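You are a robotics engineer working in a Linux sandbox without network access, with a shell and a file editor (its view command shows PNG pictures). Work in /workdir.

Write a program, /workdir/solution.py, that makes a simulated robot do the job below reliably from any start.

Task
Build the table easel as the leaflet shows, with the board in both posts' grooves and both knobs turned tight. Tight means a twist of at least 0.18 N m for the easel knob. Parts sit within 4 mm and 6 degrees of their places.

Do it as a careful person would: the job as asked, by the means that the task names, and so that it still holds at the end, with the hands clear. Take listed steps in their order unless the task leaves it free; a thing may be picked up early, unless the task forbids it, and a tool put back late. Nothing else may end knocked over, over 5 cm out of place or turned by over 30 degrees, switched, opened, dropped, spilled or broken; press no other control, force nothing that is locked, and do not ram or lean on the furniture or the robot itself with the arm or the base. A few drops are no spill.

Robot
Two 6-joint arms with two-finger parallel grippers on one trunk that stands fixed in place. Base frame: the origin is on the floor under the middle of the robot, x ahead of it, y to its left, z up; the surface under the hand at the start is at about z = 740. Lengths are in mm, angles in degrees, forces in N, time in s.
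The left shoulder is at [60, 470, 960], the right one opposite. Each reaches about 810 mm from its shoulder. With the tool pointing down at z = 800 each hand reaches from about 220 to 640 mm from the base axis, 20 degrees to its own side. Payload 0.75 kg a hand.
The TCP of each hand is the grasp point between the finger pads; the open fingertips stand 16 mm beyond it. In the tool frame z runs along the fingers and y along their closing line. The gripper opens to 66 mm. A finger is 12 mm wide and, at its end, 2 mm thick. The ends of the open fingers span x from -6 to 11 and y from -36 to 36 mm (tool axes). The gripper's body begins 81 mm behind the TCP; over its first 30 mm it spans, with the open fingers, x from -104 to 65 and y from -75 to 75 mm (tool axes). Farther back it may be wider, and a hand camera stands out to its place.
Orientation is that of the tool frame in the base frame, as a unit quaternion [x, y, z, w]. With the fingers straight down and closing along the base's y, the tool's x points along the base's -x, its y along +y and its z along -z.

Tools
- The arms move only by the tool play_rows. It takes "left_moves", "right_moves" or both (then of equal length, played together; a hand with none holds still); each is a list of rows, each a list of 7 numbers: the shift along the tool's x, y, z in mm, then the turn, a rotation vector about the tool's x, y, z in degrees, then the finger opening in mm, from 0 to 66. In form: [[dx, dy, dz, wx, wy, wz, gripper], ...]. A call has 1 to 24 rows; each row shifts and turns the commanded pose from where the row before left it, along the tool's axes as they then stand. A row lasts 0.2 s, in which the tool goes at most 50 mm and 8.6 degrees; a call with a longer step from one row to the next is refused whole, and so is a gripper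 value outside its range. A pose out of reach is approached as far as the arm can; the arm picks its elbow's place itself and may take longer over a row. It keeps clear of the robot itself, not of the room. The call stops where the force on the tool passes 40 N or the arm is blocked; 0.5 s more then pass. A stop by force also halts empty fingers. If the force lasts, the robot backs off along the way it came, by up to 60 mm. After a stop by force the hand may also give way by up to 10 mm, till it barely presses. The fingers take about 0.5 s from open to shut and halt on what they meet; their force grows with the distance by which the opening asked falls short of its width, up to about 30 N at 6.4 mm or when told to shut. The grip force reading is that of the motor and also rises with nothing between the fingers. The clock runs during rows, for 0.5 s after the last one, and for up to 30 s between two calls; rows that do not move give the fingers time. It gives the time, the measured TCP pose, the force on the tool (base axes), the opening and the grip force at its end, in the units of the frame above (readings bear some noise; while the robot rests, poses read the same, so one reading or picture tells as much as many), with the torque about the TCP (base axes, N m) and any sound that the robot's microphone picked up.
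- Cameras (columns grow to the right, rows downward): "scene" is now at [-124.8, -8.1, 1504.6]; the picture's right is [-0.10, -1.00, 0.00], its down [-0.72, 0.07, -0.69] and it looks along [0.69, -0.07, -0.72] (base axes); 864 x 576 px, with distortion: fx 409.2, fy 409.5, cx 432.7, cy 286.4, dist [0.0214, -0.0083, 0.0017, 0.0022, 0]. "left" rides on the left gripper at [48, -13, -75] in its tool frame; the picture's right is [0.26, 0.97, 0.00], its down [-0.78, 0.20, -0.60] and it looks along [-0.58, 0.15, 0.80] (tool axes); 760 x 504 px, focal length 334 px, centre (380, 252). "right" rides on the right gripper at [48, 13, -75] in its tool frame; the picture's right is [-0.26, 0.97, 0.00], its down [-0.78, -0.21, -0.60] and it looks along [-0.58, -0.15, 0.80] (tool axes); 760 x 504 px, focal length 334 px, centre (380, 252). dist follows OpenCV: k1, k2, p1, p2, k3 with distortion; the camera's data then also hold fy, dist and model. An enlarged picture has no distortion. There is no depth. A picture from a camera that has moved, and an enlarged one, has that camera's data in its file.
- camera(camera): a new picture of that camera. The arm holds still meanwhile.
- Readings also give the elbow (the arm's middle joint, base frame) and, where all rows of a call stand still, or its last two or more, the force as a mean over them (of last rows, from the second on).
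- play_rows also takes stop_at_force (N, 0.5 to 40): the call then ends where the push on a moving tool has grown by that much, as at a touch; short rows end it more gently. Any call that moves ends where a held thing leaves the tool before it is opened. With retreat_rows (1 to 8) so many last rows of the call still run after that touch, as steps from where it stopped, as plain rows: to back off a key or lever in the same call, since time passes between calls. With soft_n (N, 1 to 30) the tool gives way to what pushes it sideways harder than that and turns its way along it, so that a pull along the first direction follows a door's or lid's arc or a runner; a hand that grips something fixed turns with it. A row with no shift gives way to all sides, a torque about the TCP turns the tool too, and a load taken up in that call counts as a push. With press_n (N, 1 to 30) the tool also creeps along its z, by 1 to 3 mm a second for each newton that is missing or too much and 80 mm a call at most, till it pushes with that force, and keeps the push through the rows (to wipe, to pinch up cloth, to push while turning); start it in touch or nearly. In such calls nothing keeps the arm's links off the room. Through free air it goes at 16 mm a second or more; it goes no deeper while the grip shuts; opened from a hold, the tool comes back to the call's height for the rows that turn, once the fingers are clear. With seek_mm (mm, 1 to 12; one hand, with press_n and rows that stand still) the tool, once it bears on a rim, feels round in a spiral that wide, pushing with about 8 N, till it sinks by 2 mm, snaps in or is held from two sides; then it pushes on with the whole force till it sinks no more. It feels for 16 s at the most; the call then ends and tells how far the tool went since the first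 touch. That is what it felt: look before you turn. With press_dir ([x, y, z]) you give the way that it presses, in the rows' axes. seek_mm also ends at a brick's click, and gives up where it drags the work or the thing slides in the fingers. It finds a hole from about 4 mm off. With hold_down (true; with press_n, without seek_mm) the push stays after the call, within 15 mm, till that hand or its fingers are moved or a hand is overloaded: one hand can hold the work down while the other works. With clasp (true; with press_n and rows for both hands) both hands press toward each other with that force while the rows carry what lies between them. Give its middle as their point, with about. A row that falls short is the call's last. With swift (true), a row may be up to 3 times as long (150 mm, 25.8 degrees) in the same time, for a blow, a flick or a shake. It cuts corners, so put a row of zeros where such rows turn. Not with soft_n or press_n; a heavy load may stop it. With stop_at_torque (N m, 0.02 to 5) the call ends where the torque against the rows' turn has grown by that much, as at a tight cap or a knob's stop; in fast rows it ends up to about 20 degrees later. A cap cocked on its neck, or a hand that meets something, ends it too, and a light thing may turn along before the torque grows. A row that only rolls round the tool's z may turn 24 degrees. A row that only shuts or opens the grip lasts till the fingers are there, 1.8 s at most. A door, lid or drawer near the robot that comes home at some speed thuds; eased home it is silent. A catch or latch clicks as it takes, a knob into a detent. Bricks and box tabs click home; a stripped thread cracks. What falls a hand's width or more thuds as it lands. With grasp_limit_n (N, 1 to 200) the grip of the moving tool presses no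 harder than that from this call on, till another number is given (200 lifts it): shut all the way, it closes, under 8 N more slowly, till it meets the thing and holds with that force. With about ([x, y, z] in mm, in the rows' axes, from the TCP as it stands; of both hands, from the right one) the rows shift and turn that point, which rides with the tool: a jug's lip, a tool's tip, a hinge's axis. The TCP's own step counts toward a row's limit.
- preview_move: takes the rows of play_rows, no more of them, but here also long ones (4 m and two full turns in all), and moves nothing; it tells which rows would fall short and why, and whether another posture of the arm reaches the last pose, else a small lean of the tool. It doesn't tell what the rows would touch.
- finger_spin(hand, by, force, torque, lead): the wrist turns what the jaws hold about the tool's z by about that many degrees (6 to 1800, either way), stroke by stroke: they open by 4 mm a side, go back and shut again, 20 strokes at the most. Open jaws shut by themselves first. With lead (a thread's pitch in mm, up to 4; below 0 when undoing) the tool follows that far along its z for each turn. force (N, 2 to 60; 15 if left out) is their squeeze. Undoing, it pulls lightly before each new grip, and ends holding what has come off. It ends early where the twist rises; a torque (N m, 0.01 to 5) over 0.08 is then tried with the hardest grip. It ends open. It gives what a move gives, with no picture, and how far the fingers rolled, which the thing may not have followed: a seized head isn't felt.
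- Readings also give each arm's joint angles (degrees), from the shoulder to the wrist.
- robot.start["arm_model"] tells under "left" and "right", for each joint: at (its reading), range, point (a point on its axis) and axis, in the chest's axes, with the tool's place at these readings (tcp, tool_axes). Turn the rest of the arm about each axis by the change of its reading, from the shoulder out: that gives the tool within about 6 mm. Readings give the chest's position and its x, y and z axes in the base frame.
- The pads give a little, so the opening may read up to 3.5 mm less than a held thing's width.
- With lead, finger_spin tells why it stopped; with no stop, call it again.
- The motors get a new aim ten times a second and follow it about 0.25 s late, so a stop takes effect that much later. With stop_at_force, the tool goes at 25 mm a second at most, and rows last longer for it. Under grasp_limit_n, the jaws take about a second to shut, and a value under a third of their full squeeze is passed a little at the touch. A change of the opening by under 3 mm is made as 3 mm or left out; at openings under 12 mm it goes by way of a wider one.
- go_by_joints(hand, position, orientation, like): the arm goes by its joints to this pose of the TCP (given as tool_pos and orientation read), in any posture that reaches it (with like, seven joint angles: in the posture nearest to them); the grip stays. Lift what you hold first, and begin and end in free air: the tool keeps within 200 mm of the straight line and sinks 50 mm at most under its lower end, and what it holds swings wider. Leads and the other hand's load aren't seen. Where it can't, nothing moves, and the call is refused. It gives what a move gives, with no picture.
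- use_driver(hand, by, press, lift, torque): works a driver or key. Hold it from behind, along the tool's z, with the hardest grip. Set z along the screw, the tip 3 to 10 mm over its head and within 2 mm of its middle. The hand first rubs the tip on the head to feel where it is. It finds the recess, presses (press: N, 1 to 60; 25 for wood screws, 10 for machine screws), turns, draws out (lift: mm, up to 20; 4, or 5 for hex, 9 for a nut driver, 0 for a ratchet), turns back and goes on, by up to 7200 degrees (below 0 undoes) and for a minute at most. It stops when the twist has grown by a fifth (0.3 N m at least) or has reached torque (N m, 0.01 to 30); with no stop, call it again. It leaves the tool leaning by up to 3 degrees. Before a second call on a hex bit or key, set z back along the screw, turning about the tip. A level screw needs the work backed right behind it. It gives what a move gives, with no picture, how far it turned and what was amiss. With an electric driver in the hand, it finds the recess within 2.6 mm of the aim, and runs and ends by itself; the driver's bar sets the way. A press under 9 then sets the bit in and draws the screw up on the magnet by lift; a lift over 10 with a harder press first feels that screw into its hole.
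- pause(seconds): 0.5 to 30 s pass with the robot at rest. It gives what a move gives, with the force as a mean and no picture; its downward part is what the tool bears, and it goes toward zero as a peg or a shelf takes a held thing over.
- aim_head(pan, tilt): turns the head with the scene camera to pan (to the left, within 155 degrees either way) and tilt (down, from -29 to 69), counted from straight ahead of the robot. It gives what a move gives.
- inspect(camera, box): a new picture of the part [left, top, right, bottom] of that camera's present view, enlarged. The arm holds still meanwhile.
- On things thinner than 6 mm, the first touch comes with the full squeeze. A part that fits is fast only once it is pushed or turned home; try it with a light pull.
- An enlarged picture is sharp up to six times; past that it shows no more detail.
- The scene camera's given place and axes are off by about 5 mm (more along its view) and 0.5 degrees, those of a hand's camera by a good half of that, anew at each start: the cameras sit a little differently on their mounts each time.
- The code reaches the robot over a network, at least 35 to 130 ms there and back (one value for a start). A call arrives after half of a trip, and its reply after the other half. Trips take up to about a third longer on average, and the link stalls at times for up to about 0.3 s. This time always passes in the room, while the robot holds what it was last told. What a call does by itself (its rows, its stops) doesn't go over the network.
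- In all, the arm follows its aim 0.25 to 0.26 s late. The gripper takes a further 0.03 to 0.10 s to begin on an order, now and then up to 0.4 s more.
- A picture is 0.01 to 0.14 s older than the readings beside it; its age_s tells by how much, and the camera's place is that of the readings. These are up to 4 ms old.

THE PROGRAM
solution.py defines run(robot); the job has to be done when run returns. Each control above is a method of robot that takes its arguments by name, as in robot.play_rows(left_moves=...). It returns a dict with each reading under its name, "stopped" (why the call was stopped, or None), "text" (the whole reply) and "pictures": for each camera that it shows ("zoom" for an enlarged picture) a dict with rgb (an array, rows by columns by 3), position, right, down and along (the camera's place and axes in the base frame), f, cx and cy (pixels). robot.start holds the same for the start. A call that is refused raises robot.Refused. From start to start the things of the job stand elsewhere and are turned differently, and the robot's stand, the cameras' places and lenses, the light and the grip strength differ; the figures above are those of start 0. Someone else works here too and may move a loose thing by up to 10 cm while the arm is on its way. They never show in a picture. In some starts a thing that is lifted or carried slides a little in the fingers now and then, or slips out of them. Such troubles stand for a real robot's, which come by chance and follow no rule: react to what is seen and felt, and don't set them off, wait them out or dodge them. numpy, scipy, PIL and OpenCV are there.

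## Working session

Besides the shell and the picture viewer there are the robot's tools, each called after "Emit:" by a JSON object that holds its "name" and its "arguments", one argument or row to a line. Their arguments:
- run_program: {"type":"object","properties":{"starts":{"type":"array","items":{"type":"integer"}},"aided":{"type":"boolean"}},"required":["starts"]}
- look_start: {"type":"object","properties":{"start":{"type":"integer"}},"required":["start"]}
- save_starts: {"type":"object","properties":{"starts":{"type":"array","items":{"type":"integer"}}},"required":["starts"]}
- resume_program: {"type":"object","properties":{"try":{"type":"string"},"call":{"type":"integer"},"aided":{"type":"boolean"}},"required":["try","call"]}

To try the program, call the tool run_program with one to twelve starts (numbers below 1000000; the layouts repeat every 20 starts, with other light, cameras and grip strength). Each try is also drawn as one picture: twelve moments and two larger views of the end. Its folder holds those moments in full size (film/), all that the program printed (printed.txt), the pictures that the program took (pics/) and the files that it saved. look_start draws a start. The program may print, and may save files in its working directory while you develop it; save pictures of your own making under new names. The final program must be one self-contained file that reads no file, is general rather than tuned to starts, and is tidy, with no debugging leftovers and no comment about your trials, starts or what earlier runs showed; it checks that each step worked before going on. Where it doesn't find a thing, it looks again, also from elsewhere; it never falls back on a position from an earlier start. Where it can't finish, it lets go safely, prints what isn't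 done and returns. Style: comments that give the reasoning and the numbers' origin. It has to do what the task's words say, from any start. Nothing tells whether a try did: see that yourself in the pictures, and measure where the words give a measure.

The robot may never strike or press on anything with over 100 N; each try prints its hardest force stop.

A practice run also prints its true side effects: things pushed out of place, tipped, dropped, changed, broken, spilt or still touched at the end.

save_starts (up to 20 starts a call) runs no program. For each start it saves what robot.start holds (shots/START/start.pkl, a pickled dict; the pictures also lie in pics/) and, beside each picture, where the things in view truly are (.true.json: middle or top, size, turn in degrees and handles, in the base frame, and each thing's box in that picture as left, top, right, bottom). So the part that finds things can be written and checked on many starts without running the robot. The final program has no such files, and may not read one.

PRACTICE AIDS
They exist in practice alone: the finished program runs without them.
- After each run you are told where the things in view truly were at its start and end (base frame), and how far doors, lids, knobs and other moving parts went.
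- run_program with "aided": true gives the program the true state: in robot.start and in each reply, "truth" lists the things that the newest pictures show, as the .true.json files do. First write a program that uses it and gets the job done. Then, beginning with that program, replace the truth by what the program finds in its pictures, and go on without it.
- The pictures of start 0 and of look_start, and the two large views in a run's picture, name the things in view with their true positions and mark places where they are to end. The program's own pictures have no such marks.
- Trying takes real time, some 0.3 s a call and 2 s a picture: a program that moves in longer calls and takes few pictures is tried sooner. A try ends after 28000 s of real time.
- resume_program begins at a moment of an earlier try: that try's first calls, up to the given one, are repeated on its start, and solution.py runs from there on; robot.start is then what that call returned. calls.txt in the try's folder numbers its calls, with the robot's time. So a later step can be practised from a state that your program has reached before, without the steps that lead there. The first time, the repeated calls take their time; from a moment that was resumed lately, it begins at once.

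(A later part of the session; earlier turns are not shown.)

```bash
cd /workdir; cat src/90_job.py
```

```text
# ---------------------------------------------------------------------------
# The job, in the leaflet's order.
# ---------------------------------------------------------------------------

def stretch(x, y):
    """The mm by which a base lying across at this spot is too far off for elbows bent by 45 degrees:
    for the left hand with the board, or for either hand over the stud on its side."""
    ahead, aside, _ = shoulder(1)
    return max(0, np.hypot(x - ahead, aside - y) - 595, np.hypot(x - ahead, aside - POST_X + abs(y)) - 528)


class Uprights:
    """The base's frame, shifted and turned to where the two posts' tops put it. The posts have some play
    in their sockets, and board, rail and knobs have to meet them where they stand."""

    def __init__(self, goals):
        self.goals = goals

    def posts(self):
        return [goal.part for goal in self.goals if goal.part]

    @property
    def pose(self):
        left, right = (apply(goal.part.pose if goal.part else goal.poses()[0], (0, 0, POST_LENGTH)) for goal in self.goals)
        return frame(Z, right - left, (left + right) / 2) @ shift(0, 0, SOCKET_DEPTH - POST_LENGTH)


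class Builder:
    PONDERING = 240.0       # s for a plan; a plain one takes a few, but the ways with two stops are all but endless

    def __init__(self, robot):
        self.room = Room(robot)
        self.hands = Hands(self.room)
        self.planner = self.hands.planner
        self.goals, self.trouble, self.deadline, self.drags = [], None, None, 0
        self.bound_for, self.deliveries = None, 0       # of the part that was taken last

    @property
    def base(self):
        return self.room.base

    @property
    def carrier(self):
        return next((arm for arm in self.room.arms if arm.held), None)

    def prepare(self):
        room = self.room
        for arm in room.arms:
            room.fit_camera(arm)
            arm.jump(self.hands.home(arm))
        room.face_table()
        room.take_stock()
        if not room.all("base"):
            self.hands.look_around()
        if not room.all("base"):
            raise Trouble("the base isn't to be seen")
        for arm in room.arms:
            self.hands.calibrate(arm)
        if room.missing():
            self.hands.look_around()
        if len(room.all("tray")) < 2:
            raise Trouble("a tray isn't to be seen")
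        self.list_goals()

    def list_goals(self):
        """Of each pair the place that is harder to reach from the parts' tray comes first."""
        base, sides, flips = self.base, dict(left=-1, right=1), [a @ b for a in turns(Z, 2) for b in turns(X, 2)]
        forks = [Goal(f"{side} fork", "fork", base, shift(sides[side] * FORK_X, FORK_Y, -SOCKET_DEPTH) @ turn(Z, 90),
                      SOCKET_DEPTH, alike=turns(Z, 2)) for side in ("right", "left")]
        roll = Goal("paper roll", "roll", base, shift(0, FORK_Y, NOTCH_FLOOR + 5 - SOCKET_DEPTH) @ turn(Y, 90), 18,
                    [(0, 0, -FORK_X), (0, 0, FORK_X)], [a @ b for a in turns(Z, 12) for b in turns(X, 2)], forks)
        posts = [Goal(f"{side} post", "post", base, shift(s * POST_X, 0, -SOCKET_DEPTH) @ turn(Z, 90 + 90 * s),
                      SOCKET_DEPTH) for side, s in sides.items()]
        uprights, top = Uprights(posts), POST_LENGTH - SOCKET_DEPTH
        board = Goal("board", "board", uprights, shift(0, 0, BOARD_HEIGHT / 2), top,
                     [(s * BOARD_WIDTH / 2, 0, -BOARD_HEIGHT / 2) for s in (-1, 1)], flips, posts)
        rail = Goal("rail", "rail", uprights, shift(0, 0, top + RAIL_THICKNESS / 2), STUD_LENGTH,
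                    [(s * POST_X, 0, -RAIL_THICKNESS / 2) for s in (-1, 1)], flips, [*posts, board])
        knobs = [Goal(f"{side} knob", "knob", uprights, shift(s * POST_X, 0, top + RAIL_THICKNESS + THREAD_LENGTH),
                      STUD_LENGTH - RAIL_THICKNESS - THREAD_LENGTH, alike=turns(Z, 12), under=[rail])
                 for side, s in sides.items()]
        cups = [Goal(f"{side} cup", "cup", base, shift(sides[side] * CUP_X, CUP_Y, -SOCKET_DEPTH), SOCKET_DEPTH,
                     alike=turns(Z, 16)) for side in ("right", "left")]
        self.goals, self.rail = [*forks, roll, *posts, board, rail, *knobs, *cups], rail

    # -- the base

    def base_place(self):
        """Both studs are in reach of a hand from above only if the base lies across, near the table's edge, and as
        nearly before the robot as the trays allow with 8 mm to spare. Its front lines up with theirs. Where that
        leaves the arms stretched it comes up to 25 mm nearer; the table's edge is some 40 mm before the trays."""
        x = self.room.area()[0][0] + 92
        rims = (apply(tray.pose, tray.shape.skin) for tray in self.room.all("tray"))
        right, left = sorted((rim[rim[:, 0] < max(x + 110, rim[:, 0].min() + 30), 1] for rim in rims), key=np.mean)
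        between, spare = (right.max() + left.min()) / 2, max(0, (left.min() - right.max()) / 2 - 138)
        y = np.clip(0, between - spare, between + spare)
        return shift(x - min(1.8 * stretch(x, y), 25), y, BASE_TOP) @ turn(Z, -90)

    def base_path(self):
        """The base is turned midway between the trays, by a quarter turn or so at a time, with its corners on the table.
        A drag ends within some 4 mm of its aim; the more it takes, the less is asked of it."""
        place = self.base_place()
        distance, angle = gap(place, self.base.pose)
        if distance < 22 and angle < 8 and stretch(*self.base.pose[:2, 3]) < stretch(*place[:2, 3]) + 4 + 2 * self.drags:
            return None
        marks = [self.base.pose]
        if angle > 25:
            now = heading(self.base.pose[:3, 0])
            rest = wrap(-90 - now)
            right, left = sorted((corners(tray)[:, 1] for tray in self.room.all("tray")), key=np.mean)
            pivot = shift(max(self.room.area()[0][0] + 140, 375), (right.max() + left.min()) / 2, BASE_TOP)
            marks += [pivot @ turn(Z, now), pivot @ turn(Z, now + (rest if angle < 110 else rest / 2))]
        if angle < 110:
            marks.append(place)
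        path = marks[:1]
        for a, b in zip(marks, marks[1:]):
            count = int(np.dot(gap(a, b), (1, 1.7)) / 16) + 1      # a recess goes 1.7 mm for each degree
            path += [blend(a, b, k / count) for k in range(1, count + 1)]
        return path

    # -- the parts

    def survey(self, afresh=False):
        """Clears the view, finds what has moved, and notes what has dropped into a place of its own accord."""
        self.hands.park(*self.room.arms)
        self.room.review()
        if afresh:
            self.room.recount()
        if self.room.missing():
            self.hands.look_around()
        for part in self.room.parts():
            if not part.seat and not self.room.holder(part):
                goal = next((goal for goal in self.goals
                             if goal.kind == part.name and not goal.part and goal.met_by(part, self.base)), None)
                if goal:
                    goal.seat(part, self.base)
                elif not part.bounds:
                    part.lay(flat=False)
        checkpoint(self)

    def sunk(self, part):
        """How deep a part is in one of the places for its kind, whichever way it is turned there."""
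        misses = [(goal, goal.miss(part.pose)) for goal in self.goals if goal.kind == part.name]
        return max([0] + [goal.depth - miss[:, 2].min() for goal, miss in misses if np.abs(miss[:, :2]).max() < 6])

    def rise(self, part):
        """How far a part has to be lifted to be free."""
        return max(30, self.sunk(part) + HOVER)

    def stations(self, goal):
        """Places on the easel where a part can be put to be taken anew, by the other hand or from another side."""
        if goal.kind == "post":
            return [Goal("socket", "post", self.base, goal.local @ spin, goal.depth) for spin in turns(Z, 4)[1:]]
        if goal.kind in ("fork", "cup"):
            return [other for other in self.goals if other.kind == goal.kind and other is not goal and not other.part]
        if goal.kind == "knob":
            top = goal.local[2, 3] - THREAD_LENGTH
            return [Goal("rail's top", "knob", goal.parent, shift(x, 0, top), 0, alike=turns(Z, 12), under=goal.under)
                    for x in (-70, -45, -20)]
        return []

    def routes(self, part, takings, stops, *further):
        """First legs of the ways that bring a part to one of the `stops`, and on to one of each `further` list."""
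        for stop in itertools.takewhile(lambda _: time.process_time() < self.deadline, stops):
            first = self.planner.transfer(part, takings, stop)
            if first and further:
                anew = self.planner.takings(part, first.end, max(30, stop.depth + HOVER), grasps(part.name, first.end))
                if rest := next(self.routes(part, anew, *further), None):
                    yield first._replace(cost=first.cost + rest.cost)
            elif first:
                yield first

    def plans(self, part, goal):
        """Lists of plans for a part, from the plain ones to the last resorts. One that has fallen may have to be laid
        down otherwise first, a round one perhaps on its side; and it may leave the fingers only 3 mm on either side.
        At the very last the hand gives up 3 mm of the margin that it keeps in taking it."""
        stations = self.stations(goal)
        for spare in (14, 6):
            takings = self.planner.takings(part, part.pose, self.rise(part), grasps(part.name, part.pose, spare))
            yield self.routes(part, takings, [goal])
            yield self.routes(part, takings, stations, [goal])
            roomy = [taking for taking in takings if taking.room() > TIGHT]
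            berths = self.planner.berths(part)
            yield self.routes(part, roomy, berths, [goal])
            stops = (self.planner.berths(part, True), berths) if goal.kind in ("cup", "knob") else (berths, stations)
            yield self.routes(part, roomy, *stops, [goal])
        takings = [taking._replace(room=lambda room=taking.room: room() + 3) for taking in takings]
        yield self.routes(part, takings, [goal])
        yield self.routes(part, takings, stations, [goal])

    def plan(self, goal):
        """The best plan that brings a part to the goal or nearer to it, with as few stops on the way as can be."""
        earlier = [other.part for other in self.goals[:self.goals.index(goal)]]
        plans, self.deadline = [], time.process_time() + self.PONDERING
        for rivals in zip(*[self.plans(part, goal) for part in self.room.all(goal.kind) if part not in earlier]):
            if plans := [plan for routes in rivals for plan in itertools.islice(routes, 3)]:
                break
        if not plans:
            raise Trouble(f"no hand can bring a {goal.kind} to its place")
        plan = min(plans, key=lambda plan: plan.cost)
        note("PLAN", goal.title, "->", plan.goal.title, round(plan.cost, 1), plan.arm.hand, plan.grasp.point, plan.start.round(), plan.arrival.round())
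        return plan

    def berth(self, arm):
        """Where a held part can be put down: where it came from if that is still free, else on a tray."""
        part, origin = arm.held, arm.origin
        others = placed(thing for thing in self.room.parts() if thing is not part)
        free = origin.parent is not FURNITURE or clearance([(part.shape, shift(0, 0, 4) @ origin.local)], others) > 0
        places = [origin] * bool(free) + self.planner.berths(part)
        return next((place for place in places if self.planner.delivery(arm, place)), None)

    def advance(self, goal, failures):
        """One step toward filling a place. After a failure, a part that is still in a hand is taken on to where
        it was bound. If it can't get there, or has failed to three times, it is put down to be taken anew."""
        if not self.carrier:
            if any(goal in other.under and other.part for other in self.goals) and not goal.part:
                raise Trouble("other parts are in its way")
            if goal.kind != "cup" and failures < 6 and (path := self.base_path()):
                self.drags += 1
                return self.hands.drag(self.base, path)
            if goal.part:
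                return self.hands.tighten(goal)
            plan = self.plan(goal)
            self.bound_for, self.deliveries = plan.goal, 0
            self.hands.pick(plan, self.rise(plan.part))
        arm = self.carrier
        self.deliveries += 1
        if self.deliveries > 3 or not self.planner.delivery(arm, self.bound_for):
            return self.put_away()
        self.hands.place(arm, self.bound_for)

    def put_away(self):
        """If no berth can be reached, the hand goes back as it came and puts the part down as it now holds it."""
        arm = self.carrier
        berth = self.berth(arm)
        self.bound_for = berth or arm.origin
        note("PLAN put down ->", berth and berth.title, "[]")
        if berth:
            return self.hands.place(arm, berth)
        self.hands.go(arm, arm.lifted)
        self.hands.set_down(arm)

    def lean(self):
        """The level shift that would bring the rail over the sockets, seen in one picture with the base."""
        rail = self.rail.part
        self.base.loosen((1, 1, 0), (0, 0, 0.5))
        for part in self.room.parts():
            if part.name in ("post", "board", "rail", "knob"):
                on_top = part.name in ("rail", "knob")
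                part.loosen(on_top * np.array([0.5, 2.5, 0]), (1, 0, 0.3))
        self.room.look([], [np.r_[corners(self.base), corners(rail)]], [self.base, rail])
        note("LEAN", rail.local[:3, 3], *[knob.local[:3, 3] for knob in self.room.all("knob")])
        return -rail.local[1, 3] * self.base.pose[:3, 1]

    def set_upright(self):
        """Tightening can leave the frame leaning in its sockets by as much as the task's 4 mm allow. From half of
        that on it is set upright, held by the rail so that the knobs aren't disturbed."""
        for _ in range(3):
            way, rail = self.lean(), self.rail.part
            across = [grasp for grasp in grasps("rail", rail.pose) if grasp.axis[1]]
            plan = np.linalg.norm(way) > 2 and self.planner.transfer(
                rail, self.planner.takings(rail, rail.pose, 0, across), Berth("rail", rail.pose))
            if not plan:
                break
            self.hands.shove(plan, way)
            self.hands.park(plan.arm)

    def recover(self):
        """Frees the hands after a step went wrong. A part that is still held is lifted clear.
        One that is gone may have dropped back to where it came from, or into its place."""
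        for arm in self.room.arms:
            part = arm.held
            arm.jump(arm.q)
            if part:
                arm.set_grip(0, GRIP_FORCE.get(part.name, 200))
            if part and arm.grasp.holds(arm.opening):
                arm.move(shift(0, 0, self.rise(part)) @ arm.tool.pose, free=False)
            elif part or arm.grip == 0:
                if part:
                    guesses = [part.pose, self.bound_for.resting(part.pose)]
                    part.pose = arm.origin.resting(part.pose)
                    arm.origin.seat(part, self.base)
                    part.guesses = [part.local @ inverse(part.pose) @ guess for guess in guesses]
                self.hands.open(arm)
                self.hands.back_off(arm)

    def attempt(self, step, *arguments):
        """Whatever goes wrong in a step, the hands still have to be freed and the outcome told."""
        try:
            step(*arguments)
            return True
        except Exception as trouble:
            note("TROUBLE", step.__name__, trouble, "" if isinstance(trouble, Trouble) else _tb.format_exc())
            self.trouble = trouble
            return False

    def work(self, step, *arguments):
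        worked = self.attempt(step, *arguments)
        if not worked:
            self.attempt(self.recover)
        self.attempt(self.survey)
        return worked

    def build(self):
        """Each place gets 14 steps, 8 of which may fail; after every third failure the loose parts are looked for afresh.
        The leaflet's order is binding, so the work ends at a place that stays empty."""
        if not any(self.attempt(self.prepare) for _ in range(3)):
            return print(f"Nothing is built: {self.trouble}.")
        steps, failures = Counter(), Counter()
        while (goal := next((goal for goal in self.goals if not goal.done), None)) and steps[goal] < 14 and failures[goal] < 8:
            steps[goal] += 1
            self.planner.whim = 2.0 * failures[goal]
            if not self.work(self.advance, goal, failures[goal]):
                failures[goal] += 1
                if failures[goal] % 3 == 0:
                    self.attempt(self.survey, True)
        cause = self.trouble
        if self.carrier:
            self.work(self.put_away)
        if self.carrier:
            self.work(self.hands.set_down, self.carrier)
        upright = not goal and any(self.work(self.set_upright) for _ in range(2))
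        undone = [goal.title + " (in place, not tight)" * bool(goal.part) for goal in self.goals if not goal.done]
        unseen = [goal.title for goal in self.goals if goal.part in self.room.unseen]
        print(f"Not done: {', '.join(undone)}. Last trouble: {cause}." if undone else "The easel is built.")
        if unseen:
            print(f"Put in place, but not made out at the last look: {', '.join(unseen)}.")
        if not undone and not upright:
            print("It isn't checked that the frame stands upright.")


def run(robot):
    Builder(robot).build()
```

```bash
cd /workdir; cat src/80_skills.py
```

```text
# ---------------------------------------------------------------------------
# Skills: taking a part, setting it into its place, and moving the base.
# ---------------------------------------------------------------------------

GRIP_FORCE = dict(roll=16, cup=9)      # paper and thin plastic; all else takes the full squeeze
PUSH_FORCE = dict(post=8, fork=8, rail=6, knob=4, board=4, roll=3, cup=3)
# The task asks for 0.18 N m. The rest covers the reading's noise and the share of friction that grows with the load;
# the pads would slip from about 0.35 N m on.
TIGHT_TWIST = 0.26


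class Hands:
    def __init__(self, room):
        self.room, self.planner = room, Planner(room)

    # -- through free air

    def go(self, arm, q, wary=False):
        """`wary`: makes sure before the last leg that the base, with all that stands in it, is still where it was."""
        *vias, last = self.planner.way(arm, q)
        for via in vias:
            arm.jump(via)
        if wary and not self.room.stands(self.room.base, [self.room.scene_view(corners(self.room.base))]):
            raise Trouble("the base has moved")
        arm.jump(last)

    def go_to(self, arm, tool, near):
        q = arm.posture(tool, near, 1.0)
        if q is None:
            raise Trouble(f"the {arm.hand} arm doesn't reach")
        self.go(arm, q, wary=True)

    def home(self, arm):
        """Beside the table's corner, clear of the other arm and of the scene camera's view."""
        return arm.postures(frame(-Z, -X, (250, 520 * arm.side, 1050)))[0]

    def follow(self, ways):
        for arm, way in ways:
            for q in way:
                arm.jump(q)

    def park(self, *arms):
        self.follow(self.planner.ways({arm: self.home(arm) for arm in arms if np.abs(arm.q - self.home(arm)).max() > 8}))

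    def calibrate(self, arm):
        """Looks at the things on the table with the wrist bent and rolled in several ways, from so high
        that the readings' errors do no harm; a nearly straight elbow isn't typical of the work, and is left out.
        Where a picture doesn't match, the head looks what has moved."""
        matched, (x, y, z) = 0, middle(self.room.base)
        target = np.array([min(x, 450), np.clip(y, -30, 30) + 120 * arm.side, z])       # near the base, in easy reach
        for tilt, swing, roll in ((0, 0, 0), (35, -50, 0), (35, 20, 60), (25, 70, -60)):
            rotation = turn(Z, -35 * arm.side + swing * arm.side) @ turn(Y, -tilt) @ frame(-Z, -X) @ turn(Z, roll)
            sight = (rotation @ arm.camera.local)[:3, 2]
            tool = shift(*target - 220 * unit(sight * (1, 1, 0)) * (1 + sight[2])) @ shift(0, 0, 210) @ rotation
            if found := [q for q in arm.postures(tool, 5) if q[2] > 32]:
                self.go(arm, min(found, key=strain))
                try:
                    self.room.look([arm])
                    matched += 1
                except Trouble:
                    note("   no match")
                    self.park(arm)
                    self.room.review()
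        self.park(arm)
        if matched < 2:
            raise Trouble(f"the {arm.hand} hand's pictures don't match the head's")

    def look_around(self):
        """What the head doesn't see may lie behind something. The hands' cameras look from above it all."""
        room = self.room
        for arm in room.arms:
            for x, y, swing in ((330, 90, -60), (480, 170, -50), (330, 330, 0), (520, 380, 0), (400, 560, 40)):
                found = arm.postures(shift(x, y * arm.side, 1080) @ turn(Z, swing * arm.side) @ turn(Y, -25) @ frame(-Z, -X), 5)
                if found and room.missing() and not arm.held:
                    self.go(arm, min(found, key=strain))
                    view = room.hand_view(arm)
                    room.complete(view, lambda points: view)
            self.park(arm)

    # -- taking

    def grip(self, plan):
        """Looks from the standoff and from halfway, since the part may have been moved, and closes on it."""
        arm, part, grasp = plan.arm, plan.part, plan.grasp
        arm.grasp = grasp
        arm.set_grip(grasp.opening)
        self.go_to(arm, grasp.approach(part.pose)[0], plan.start)
        part.loosen((2, 2, 0.5), (0.3, 0.3, 1.5))
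        for step in (1, 2):
            self.verify(arm, part, step == 1)
            tools = grasp.approach(part.pose)
            arm.move(tools[step], pace=4, free=step == 1)
        if not isinstance(grasp, Scoop):
            arm.settle(tools[2], [PINCH], 1.3, 2)
        note("at grasp", difference(arm.tool.pose, tools[2]))
        self.close(arm, grasp, part)

    def verify(self, arm, part, twins=True):
        """Looks at a part from close by. A plan no longer holds if it has left its bounds or is the wrong way round."""
        views = self.room.look([arm], [corners(part)], [part])
        if twins and self.room.turned_over(part, views, 20) or not part.bounds:
            raise Trouble(f"the {part.name} lies otherwise than was thought")

    def pick(self, plan, rise):
        arm, part, grasp = plan.arm, plan.part, plan.grasp
        self.grip(plan)
        lay = part.pose
        if isinstance(grasp, Scoop):
            part.pose = arm.tool.pose @ inverse(grasp.local)
        arm.origin = part.seat or Berth(part.name, part.pose, lay)
        part.attach(arm.tool)
        part.allow((0.4, 0.3, 0.4), (0.5, 0.5, 0.5), grasp.point)
        part.guesses, arm.held = [], part
        above = shift(0, 0, rise + grasp.extra_rise) @ arm.tool.pose
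        arm.lifted = arm.posture(above, arm.q)
        arm.move(above, free=False)
        self.check_hold(arm, [corners(part)], 1.5)
        note("lifted", arm.opening, difference(part.local, inverse(grasp.local), grasp.point))

    def close(self, arm, grasp, part):
        arm.set_grip(0, GRIP_FORCE.get(part.name, 200))
        note("closed", arm.opening, grasp.width)
        if not grasp.fits(arm.opening):
            raise Trouble(f"the fingers didn't close on the {part.name}")

    def check_hold(self, arm, spots, slide, *wanted):
        """Looks how the part lies in the fingers. They keep it centred and square between them,
        but along the pads it may have slid by some `slide` mm, and swung."""
        part, grasp = arm.held, arm.grasp
        if not grasp.holds(arm.opening):
            raise Trouble(f"the {part.name} has left the fingers")
        point, axis = apply(part.local, grasp.point), part.local[:3, :3] @ grasp.axis
        part.local = shift(0, -point[1]) @ turn(np.cross(axis, Y), angle_between(axis, Y), point) @ part.local
        # A knob is held by its middle, so it doesn't swing; and its squat outline would tell a swing poorly.
        part.loosen(slide * np.array([1, 0.3, 1]), slide * np.array([0.2, 0.2, 1] if part.name == "knob" else [0.4, 2, 0.2]))
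        self.room.look([arm], spots, [part, *wanted])

    # -- setting in

    def place(self, arm, goal):
        self.carry(arm, goal)
        self.enter(arm, goal)
        self.slide_home(arm, goal)
        self.let_go(arm, goal)

    def carry(self, arm, goal):
        """To above the goal."""
        plan = self.planner.delivery(arm, goal)
        if not plan:
            raise Trouble(f"the {arm.hand} hand can't bring the {arm.held.name} there as it holds it")
        self.go_to(arm, self.planner.over(arm, goal, plan.end @ arm.grasp.local), plan.arrival)

    def tool_for(self, arm, goal, height):
        """The tool's pose that holds the part so high over its place."""
        return shift(0, 0, height) @ goal.nearest(arm.held.pose) @ inverse(arm.held.local)

    def tips(self, arm, goal):
        """The held part's tips in the tool's axes."""
        return apply(inverse(arm.tool.pose), goal.tips_of(arm.held.pose))

    def watch(self, arm, goal, slide, aiming=True):
        """Looks at the part and its place. What it goes into has to be in sight only while `aiming`."""
        spot = np.r_[goal.tips_of(arm.held.pose), goal.marks() + goal.depth * Z]
        self.check_hold(arm, [spot], slide, *goal.supports() * aiming)
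        note("   seen", goal.miss(arm.held.pose).ravel(), difference(arm.held.pose, goal.nearest(arm.held.pose))[3:])

    def height(self, arm, goal):
        return goal.miss(arm.held.pose)[:, 2].max()

    def go_over(self, arm, goal, height, free=False):
        arm.move(self.tool_for(arm, goal, height), point=self.tips(arm, goal).mean(0), pace=4, free=free)

    def press(self, arm, goal, shake):
        arm.press(self.tips(arm, goal).mean(0), np.linspace(0, PUSH_FORCE[goal.kind], 20 if shake else 10), shake)
        note("   pressed", goal.miss(arm.held.pose).ravel())

    def lean_in(self, arm, goal, signs, tilt):
        tools, corner = self.planner.leaning(arm, goal, signs, tilt)
        arm.move(tools[0], point=corner, pace=5)
        self.watch(arm, goal, 0.5)
        tools, corner = self.planner.leaning(arm, goal, signs, tilt)
        arm.settle(tools[1], [corner], 1.2, 3)
        note("   leaning", goal.nearest(arm.held.pose)[:2, :3] @ signs, tilt, apply(arm.tool.pose, corner) - apply(tools[1], corner))
        arm.move(*tools[2:], point=corner, pace=2, free=False)

    def drop_in(self, arm, goal, aside):
        """Lines the tips up just over the rim and lowers them."""
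        self.go_over(arm, goal, goal.depth + 6, True)
        self.watch(arm, goal, 0.5)
        tips = self.tips(arm, goal)
        arm.settle(shift(*aside) @ self.tool_for(arm, goal, goal.depth + 2.5), tips, 0.65, 6)
        note("   settled", goal.miss(arm.held.pose).ravel())
        if goal.depth:
            arm.nudge(shift(*aside) @ self.tool_for(arm, goal, goal.depth - 3), tips, free=False)

    def enter(self, arm, goal):
        """Gets the part started in its place. The arm is too soft to slide it about on the rim,
        so where it lands there it is lifted and lined up anew, in one way or the other by turns."""
        self.watch(arm, goal, 1.5)
        self.carry_on(arm, goal)
        leanings = self.planner.leanings(arm, goal)
        for attempt in range(10):
            if leanings and attempt % 3 < 2:
                self.lean_in(arm, goal, *leanings[attempt // 2 % len(leanings)])
            else:       # from the fourth try on the aim wanders, in case the pictures mislead
                self.drop_in(arm, goal, turn(Z, 137 * attempt)[:3, 0] * 0.25 * max(0, attempt - 2))
            note("   pushed", attempt, goal.miss(arm.held.pose).ravel())
            if not goal.depth or self.started(arm, goal):
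                return
            arm.move(shift(0, 0, goal.depth + 9 - goal.miss(arm.held.pose)[:, 2].min()) @ arm.tool.pose, pace=4, free=False)
            self.watch(arm, goal, 1)
        raise Trouble(f"the {arm.held.name} doesn't go in")

    def started(self, arm, goal):
        """Whether the part is past the rim. Halfway down a chamfer it is held up only by the joints' friction,
        so from there it is urged on toward the middle."""
        for urge in (True, True, False):
            if goal.depth - 5 < self.height(arm, goal) < goal.depth + 1.5:
                self.press(arm, goal, 0)
            if self.height(arm, goal) > goal.depth - 1.2:
                break
            self.watch(arm, goal, 0.7)
            height, aside = self.height(arm, goal), np.abs(goal.miss(arm.held.pose)[:, :2]).max()
            if height < goal.depth - goal.bite and aside < 3:
                return True
            if not urge or height > goal.depth - 1.2 or aside > 4:
                break
            arm.nudge(self.tool_for(arm, goal, goal.depth - 8), self.tips(arm, goal), free=False)
            note("   urged", goal.miss(arm.held.pose).ravel())
        return False

    def carry_on(self, arm, goal):
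        """If the part has swung in the fingers on its way, the hand needs other room than was planned."""
        def above():
            return self.planner.over(arm, goal, self.tool_for(arm, goal, 0))

        distance, angle = gap(above(), arm.tool.pose)
        if distance > 12 or angle > 4:
            self.carry(arm, goal)
            self.watch(arm, goal, 1)
        if goal.kind == "board":        # it has 2.6 mm to spare on either side between the studs
            arm.settle(shift(0, 0, -3) @ above(), self.tips(arm, goal), 1.2, 4)

    def slide_home(self, arm, goal):
        """In short pushes, so that a jam builds up little force: the arm gives a mm for each 0.75 N.
        What sticks is pressed and shaken."""
        stalls = 0
        while stalls < 4 and (height := self.height(arm, goal)) > 1.2 + 0.4 * stalls:
            if stalls % 2:
                self.press(arm, goal, stalls)
            else:
                self.go_over(arm, goal, max(height - 22, 0) - 3)
                note("   slid", goal.miss(arm.held.pose).ravel())
            if height - self.height(arm, goal) < 2:
                stalls += 1
                self.watch(arm, goal, 1, aiming=False)
            elif goal.depth > 50:
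                stalls = 0
                self.watch(arm, goal, 0.7, aiming=False)

    def open(self, arm):
        arm.relax()
        arm.set_grip(arm.grasp.opening)
        arm.held = None

    def back_off(self, arm):
        arm.move(self.planner.retreat(arm, arm.grasp.standoff), pace=5, free=False)

    def let_go(self, arm, goal):
        """The part should drop the rest of the way into its place, but may stay as it was held."""
        part, held = arm.held, arm.held.pose
        self.open(arm)
        part.pose = goal.resting(held)
        goal.seat(part, self.room.base)
        goal.turns = 0.0
        part.guesses = [part.local @ inverse(part.pose) @ held]
        part.loosen(0.8, 1.2)
        self.back_off(arm)
        self.verify(arm, part)
        part.guesses = []
        note("END", part.name, goal.miss(part.pose).ravel(), difference(part.pose, goal.nearest(part.pose))[3:])

    def set_down(self, arm):
        """Straight down till part or hand is about to touch, or the part is as low as it lay, and let go there."""
        part, tools = arm.held, [arm.tool.pose]
        obstacles = self.planner.obstacles(arm, [part])
        lowest = apply(arm.origin.poses()[0], part.shape.corners)[:, 2].min()
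        for drop in np.arange(2, corners(part)[:, 2].min() - lowest, 2):
            lower = shift(0, 0, -drop) @ tools[0]
            movers = hand_at(arm, lower, arm.grasp.opening) + [(part.shape, lower @ part.local)]
            if not arm.trace([lower], arm.q) or clearance(movers, obstacles, 2) < 0:
                break
            tools.append(lower)
        arm.move(tools[-1], free=False)
        self.let_go(arm, arm.origin)

    # -- screwing

    def tighten(self, goal):
        """Screws a knob down stroke by stroke. Turned blindly, it would seat faster than the arm can stop, so
        the last of the thread, by the count of turns or by the pictures, goes in short steps, after each of which
        the twist is read. It counts as tight when, down on the rail, it has borne the full twist in two separate grips."""
        knob = goal.part
        arm, q = self.planner.spinning(knob)
        arm.grasp = Grasp((0, 0, KNOB_GRIP), Y, -Z, 33, spare=21)
        arm.set_grip(arm.grasp.opening)
        self.go(arm, q, wary=True)
        self.centre(arm, goal, 2)
        frictions, borne = [], 0
        for stroke in range(16):
            self.close(arm, arm.grasp, knob)
            height, wound = THREAD_LENGTH + goal.miss(knob.pose)[0, 2], arm.q[5]
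            blind = 0 if borne else 360 * min(height, THREAD_LENGTH - 0.4 - goal.turns)
            twist = self.stroke(arm, blind, np.median(frictions or [0.08]), borne)
            goal.turns += (arm.q[5] - wound) / 360
            note("   spun", stroke, round(height, 1), round(twist, 2), round(arm.q[5]), arm.opening, round(goal.turns, 2))
            self.open(arm)
            borne = borne + 1 if twist > TIGHT_TWIST else 0
            if borne == 2:
                break
            if arm.q[5] > 0:
                frictions.append(-arm.roll(-STROKE - arm.q[5]))
            self.centre(arm, goal, 0.7)
        arm.move(shift(0, 0, SPIN_STANDOFF) @ arm.tool.pose, free=False)
        self.room.look([arm], [corners(knob)], [knob])
        height = THREAD_LENGTH + goal.miss(knob.pose)[0, 2]
        note("TIGHT", borne, round(height, 1), round(goal.turns, 2), np.round(frictions, 2))
        if borne < 2 or height > 2.5:
            raise Trouble("the knob isn't tight on the rail")
        goal.tight = True

    def centre(self, arm, goal, doubt):
        """Looks at a knob and brings the open fingers round it."""
        knob = goal.part
        knob.loosen((doubt, doubt, 1), (0.3, 0.3, 15))
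        self.room.look([arm], [corners(knob)], [knob])
        tool = spin_pose(knob, arm.tool.pose[:3, 0])
        if gap(tool, arm.tool.pose)[0] > 10:
            arm.move(tool, pace=4)
            return self.centre(arm, goal, 0.7) if doubt > 1 else None
        arm.settle(tool, [PINCH], 1.0, 3)

    def stroke(self, arm, blind, friction, gently):
        """Rolls on till the wrist's travel ends, the twist is enough, or the knob starts to leave the pads,
        which then close further. The twist grows by about 0.02 N m a degree once the knob has seated."""
        twist, width = 0.0, arm.opening
        while arm.q[5] < STROKE - 3 and twist <= TIGHT_TWIST and arm.opening > width - 0.8:
            step = 2.5 if gently or twist > 0.12 else max(blind, 12)
            step = min(step, STROKE - arm.q[5])
            twist, blind = arm.roll(step, PUSH_FORCE["knob"] - 1) - friction, blind - step
            note("      rolled", round(step, 1), round(twist, 2), arm.opening)
            gently = gently and twist > 0.03
        return twist

    def shove(self, plan, way):
        """Grips a part in its place and moves it a few mm. Each try leads by 3 mm more, which is about 0.6 N."""
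        arm = plan.arm
        self.grip(plan)
        target = shift(*way) @ arm.tool.pose
        for lead in range(0, 16, 3):
            if difference(target, arm.tool.pose, PINCH)[:3] @ unit(way) > 0.7:
                arm.move(shift(*lead * unit(way)) @ target, pace=2, free=False)
                note("   shoved", lead, difference(target, arm.tool.pose, PINCH)[:3])
        self.open(arm)
        self.back_off(arm)

    # -- moving the base

    def plan_drag(self, base, path):
        """As much of a path as one grasp allows that both hands can get to, that grasp, and their ways there."""
        while len(path) > 1:
            if plan := self.planner.drag(base, path):
                walls, runs, postures = zip(*plan)
                with contextlib.suppress(Trouble):
                    return path, walls, runs, self.planner.ways({arm: run[0] for arm, run in zip(self.room.arms, postures)})
            path = path[:len(path) // 2] if plan else path[:-2]
        raise Trouble("the hands can't both reach the base")

    def drag(self, base, path):
        """Slides the base along a path, held at its two ends."""
        arms = self.room.arms
        path, walls, runs, ways = self.plan_drag(base, path)
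        for arm, wall in zip(arms, walls):
            arm.grasp = wall
            arm.set_grip(wall.opening)
        self.follow(ways)
        base.loosen((2, 2, 0), (0, 0, 1))
        self.room.look(arms, [corners(base)], [base])
        if gap(base.pose, path[0])[0] > 6:
            raise Trouble("the base has moved")
        for arm, tools in zip(arms, runs):
            arm.move(base.pose @ inverse(path[0]) @ tools[1], pace=5, free=False)
        try:
            for arm, wall in zip(arms, walls):
                self.close(arm, wall, base)
            self.pull(base, path, walls, [tools[1:-1] for tools in runs])
        finally:
            for arm, wall in zip(arms, walls):
                arm.relax()
                arm.set_grip(wall.opening)
            for arm in arms:
                arm.move(arm.tool.pose @ shift(0, 0, -STANDOFF), free=False)
            base.loosen((3, 3, 0), (0, 0, 2))
        self.room.look(arms, [corners(base)], [base])
        note("base", base.pose[:2, 3], heading(base.pose[:3, 0]), "wanted", path[-1][:2, 3], heading(path[-1][:3, 0]))

    def pull(self, base, path, walls, runs):
        """The soft joints trail under the base's friction, so each hand adds a level force that grows with
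        what the base trailed, up to 8 N, and takes 1.5 N of its weight."""
        arms = self.room.arms

        def pads():
            return np.array([apply(arm.tool.pose, PINCH) for arm in arms])

        holds, forces = apply(inverse(base.pose), pads()), np.zeros((2, 3))
        for k in [*range(1, len(path)), len(path) - 1]:
            spots, moves = apply(path[k], holds), {}
            for arm, tools, spot, force in zip(arms, runs, spots, forces):
                q = arm.posture(pose(tools[k][:3, :3], spot) @ shift(*-PINCH), arm.q)
                if q is None:
                    raise Trouble("the hands can't both reach the base")
                aim = arm.aim_for(q, q - arm.q) + arm.lead(q, force + 1.5 * Z)
                moves[arm.hand + "_moves"] = arm.rows(np.linspace(arm.aim, aim, 7)[1:])
            reply = self.room.robot.play_rows(**moves)
            for arm in arms:
                arm.read(reply)
                arm.aim = None if reply["stopped"] else arm.aim
            if not all(wall.holds(arm.opening) for arm, wall in zip(arms, walls)):
                return
            swung = turn(Z, heading(pads()[1] - pads()[0]) - heading(holds[1] - holds[0]))
            base.pose = shift(*(pads().mean(0) - apply(swung, holds.mean(0)))[:2], BASE_TOP) @ swung
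            forces = 0.9 * forces + 0.2 * (spots - apply(base.pose, holds))
            forces /= np.maximum(1, np.linalg.norm(forces, axis=1, keepdims=True) / 8)
            note("   dragged", k, (pads() - spots).ravel().round(), forces[:, :2].ravel().round(1), *[np.round(reply[h + "_wrist_force"]) for h in SIDE], arms[0].opening, arms[1].opening)
            if reply["stopped"]:
                return
```

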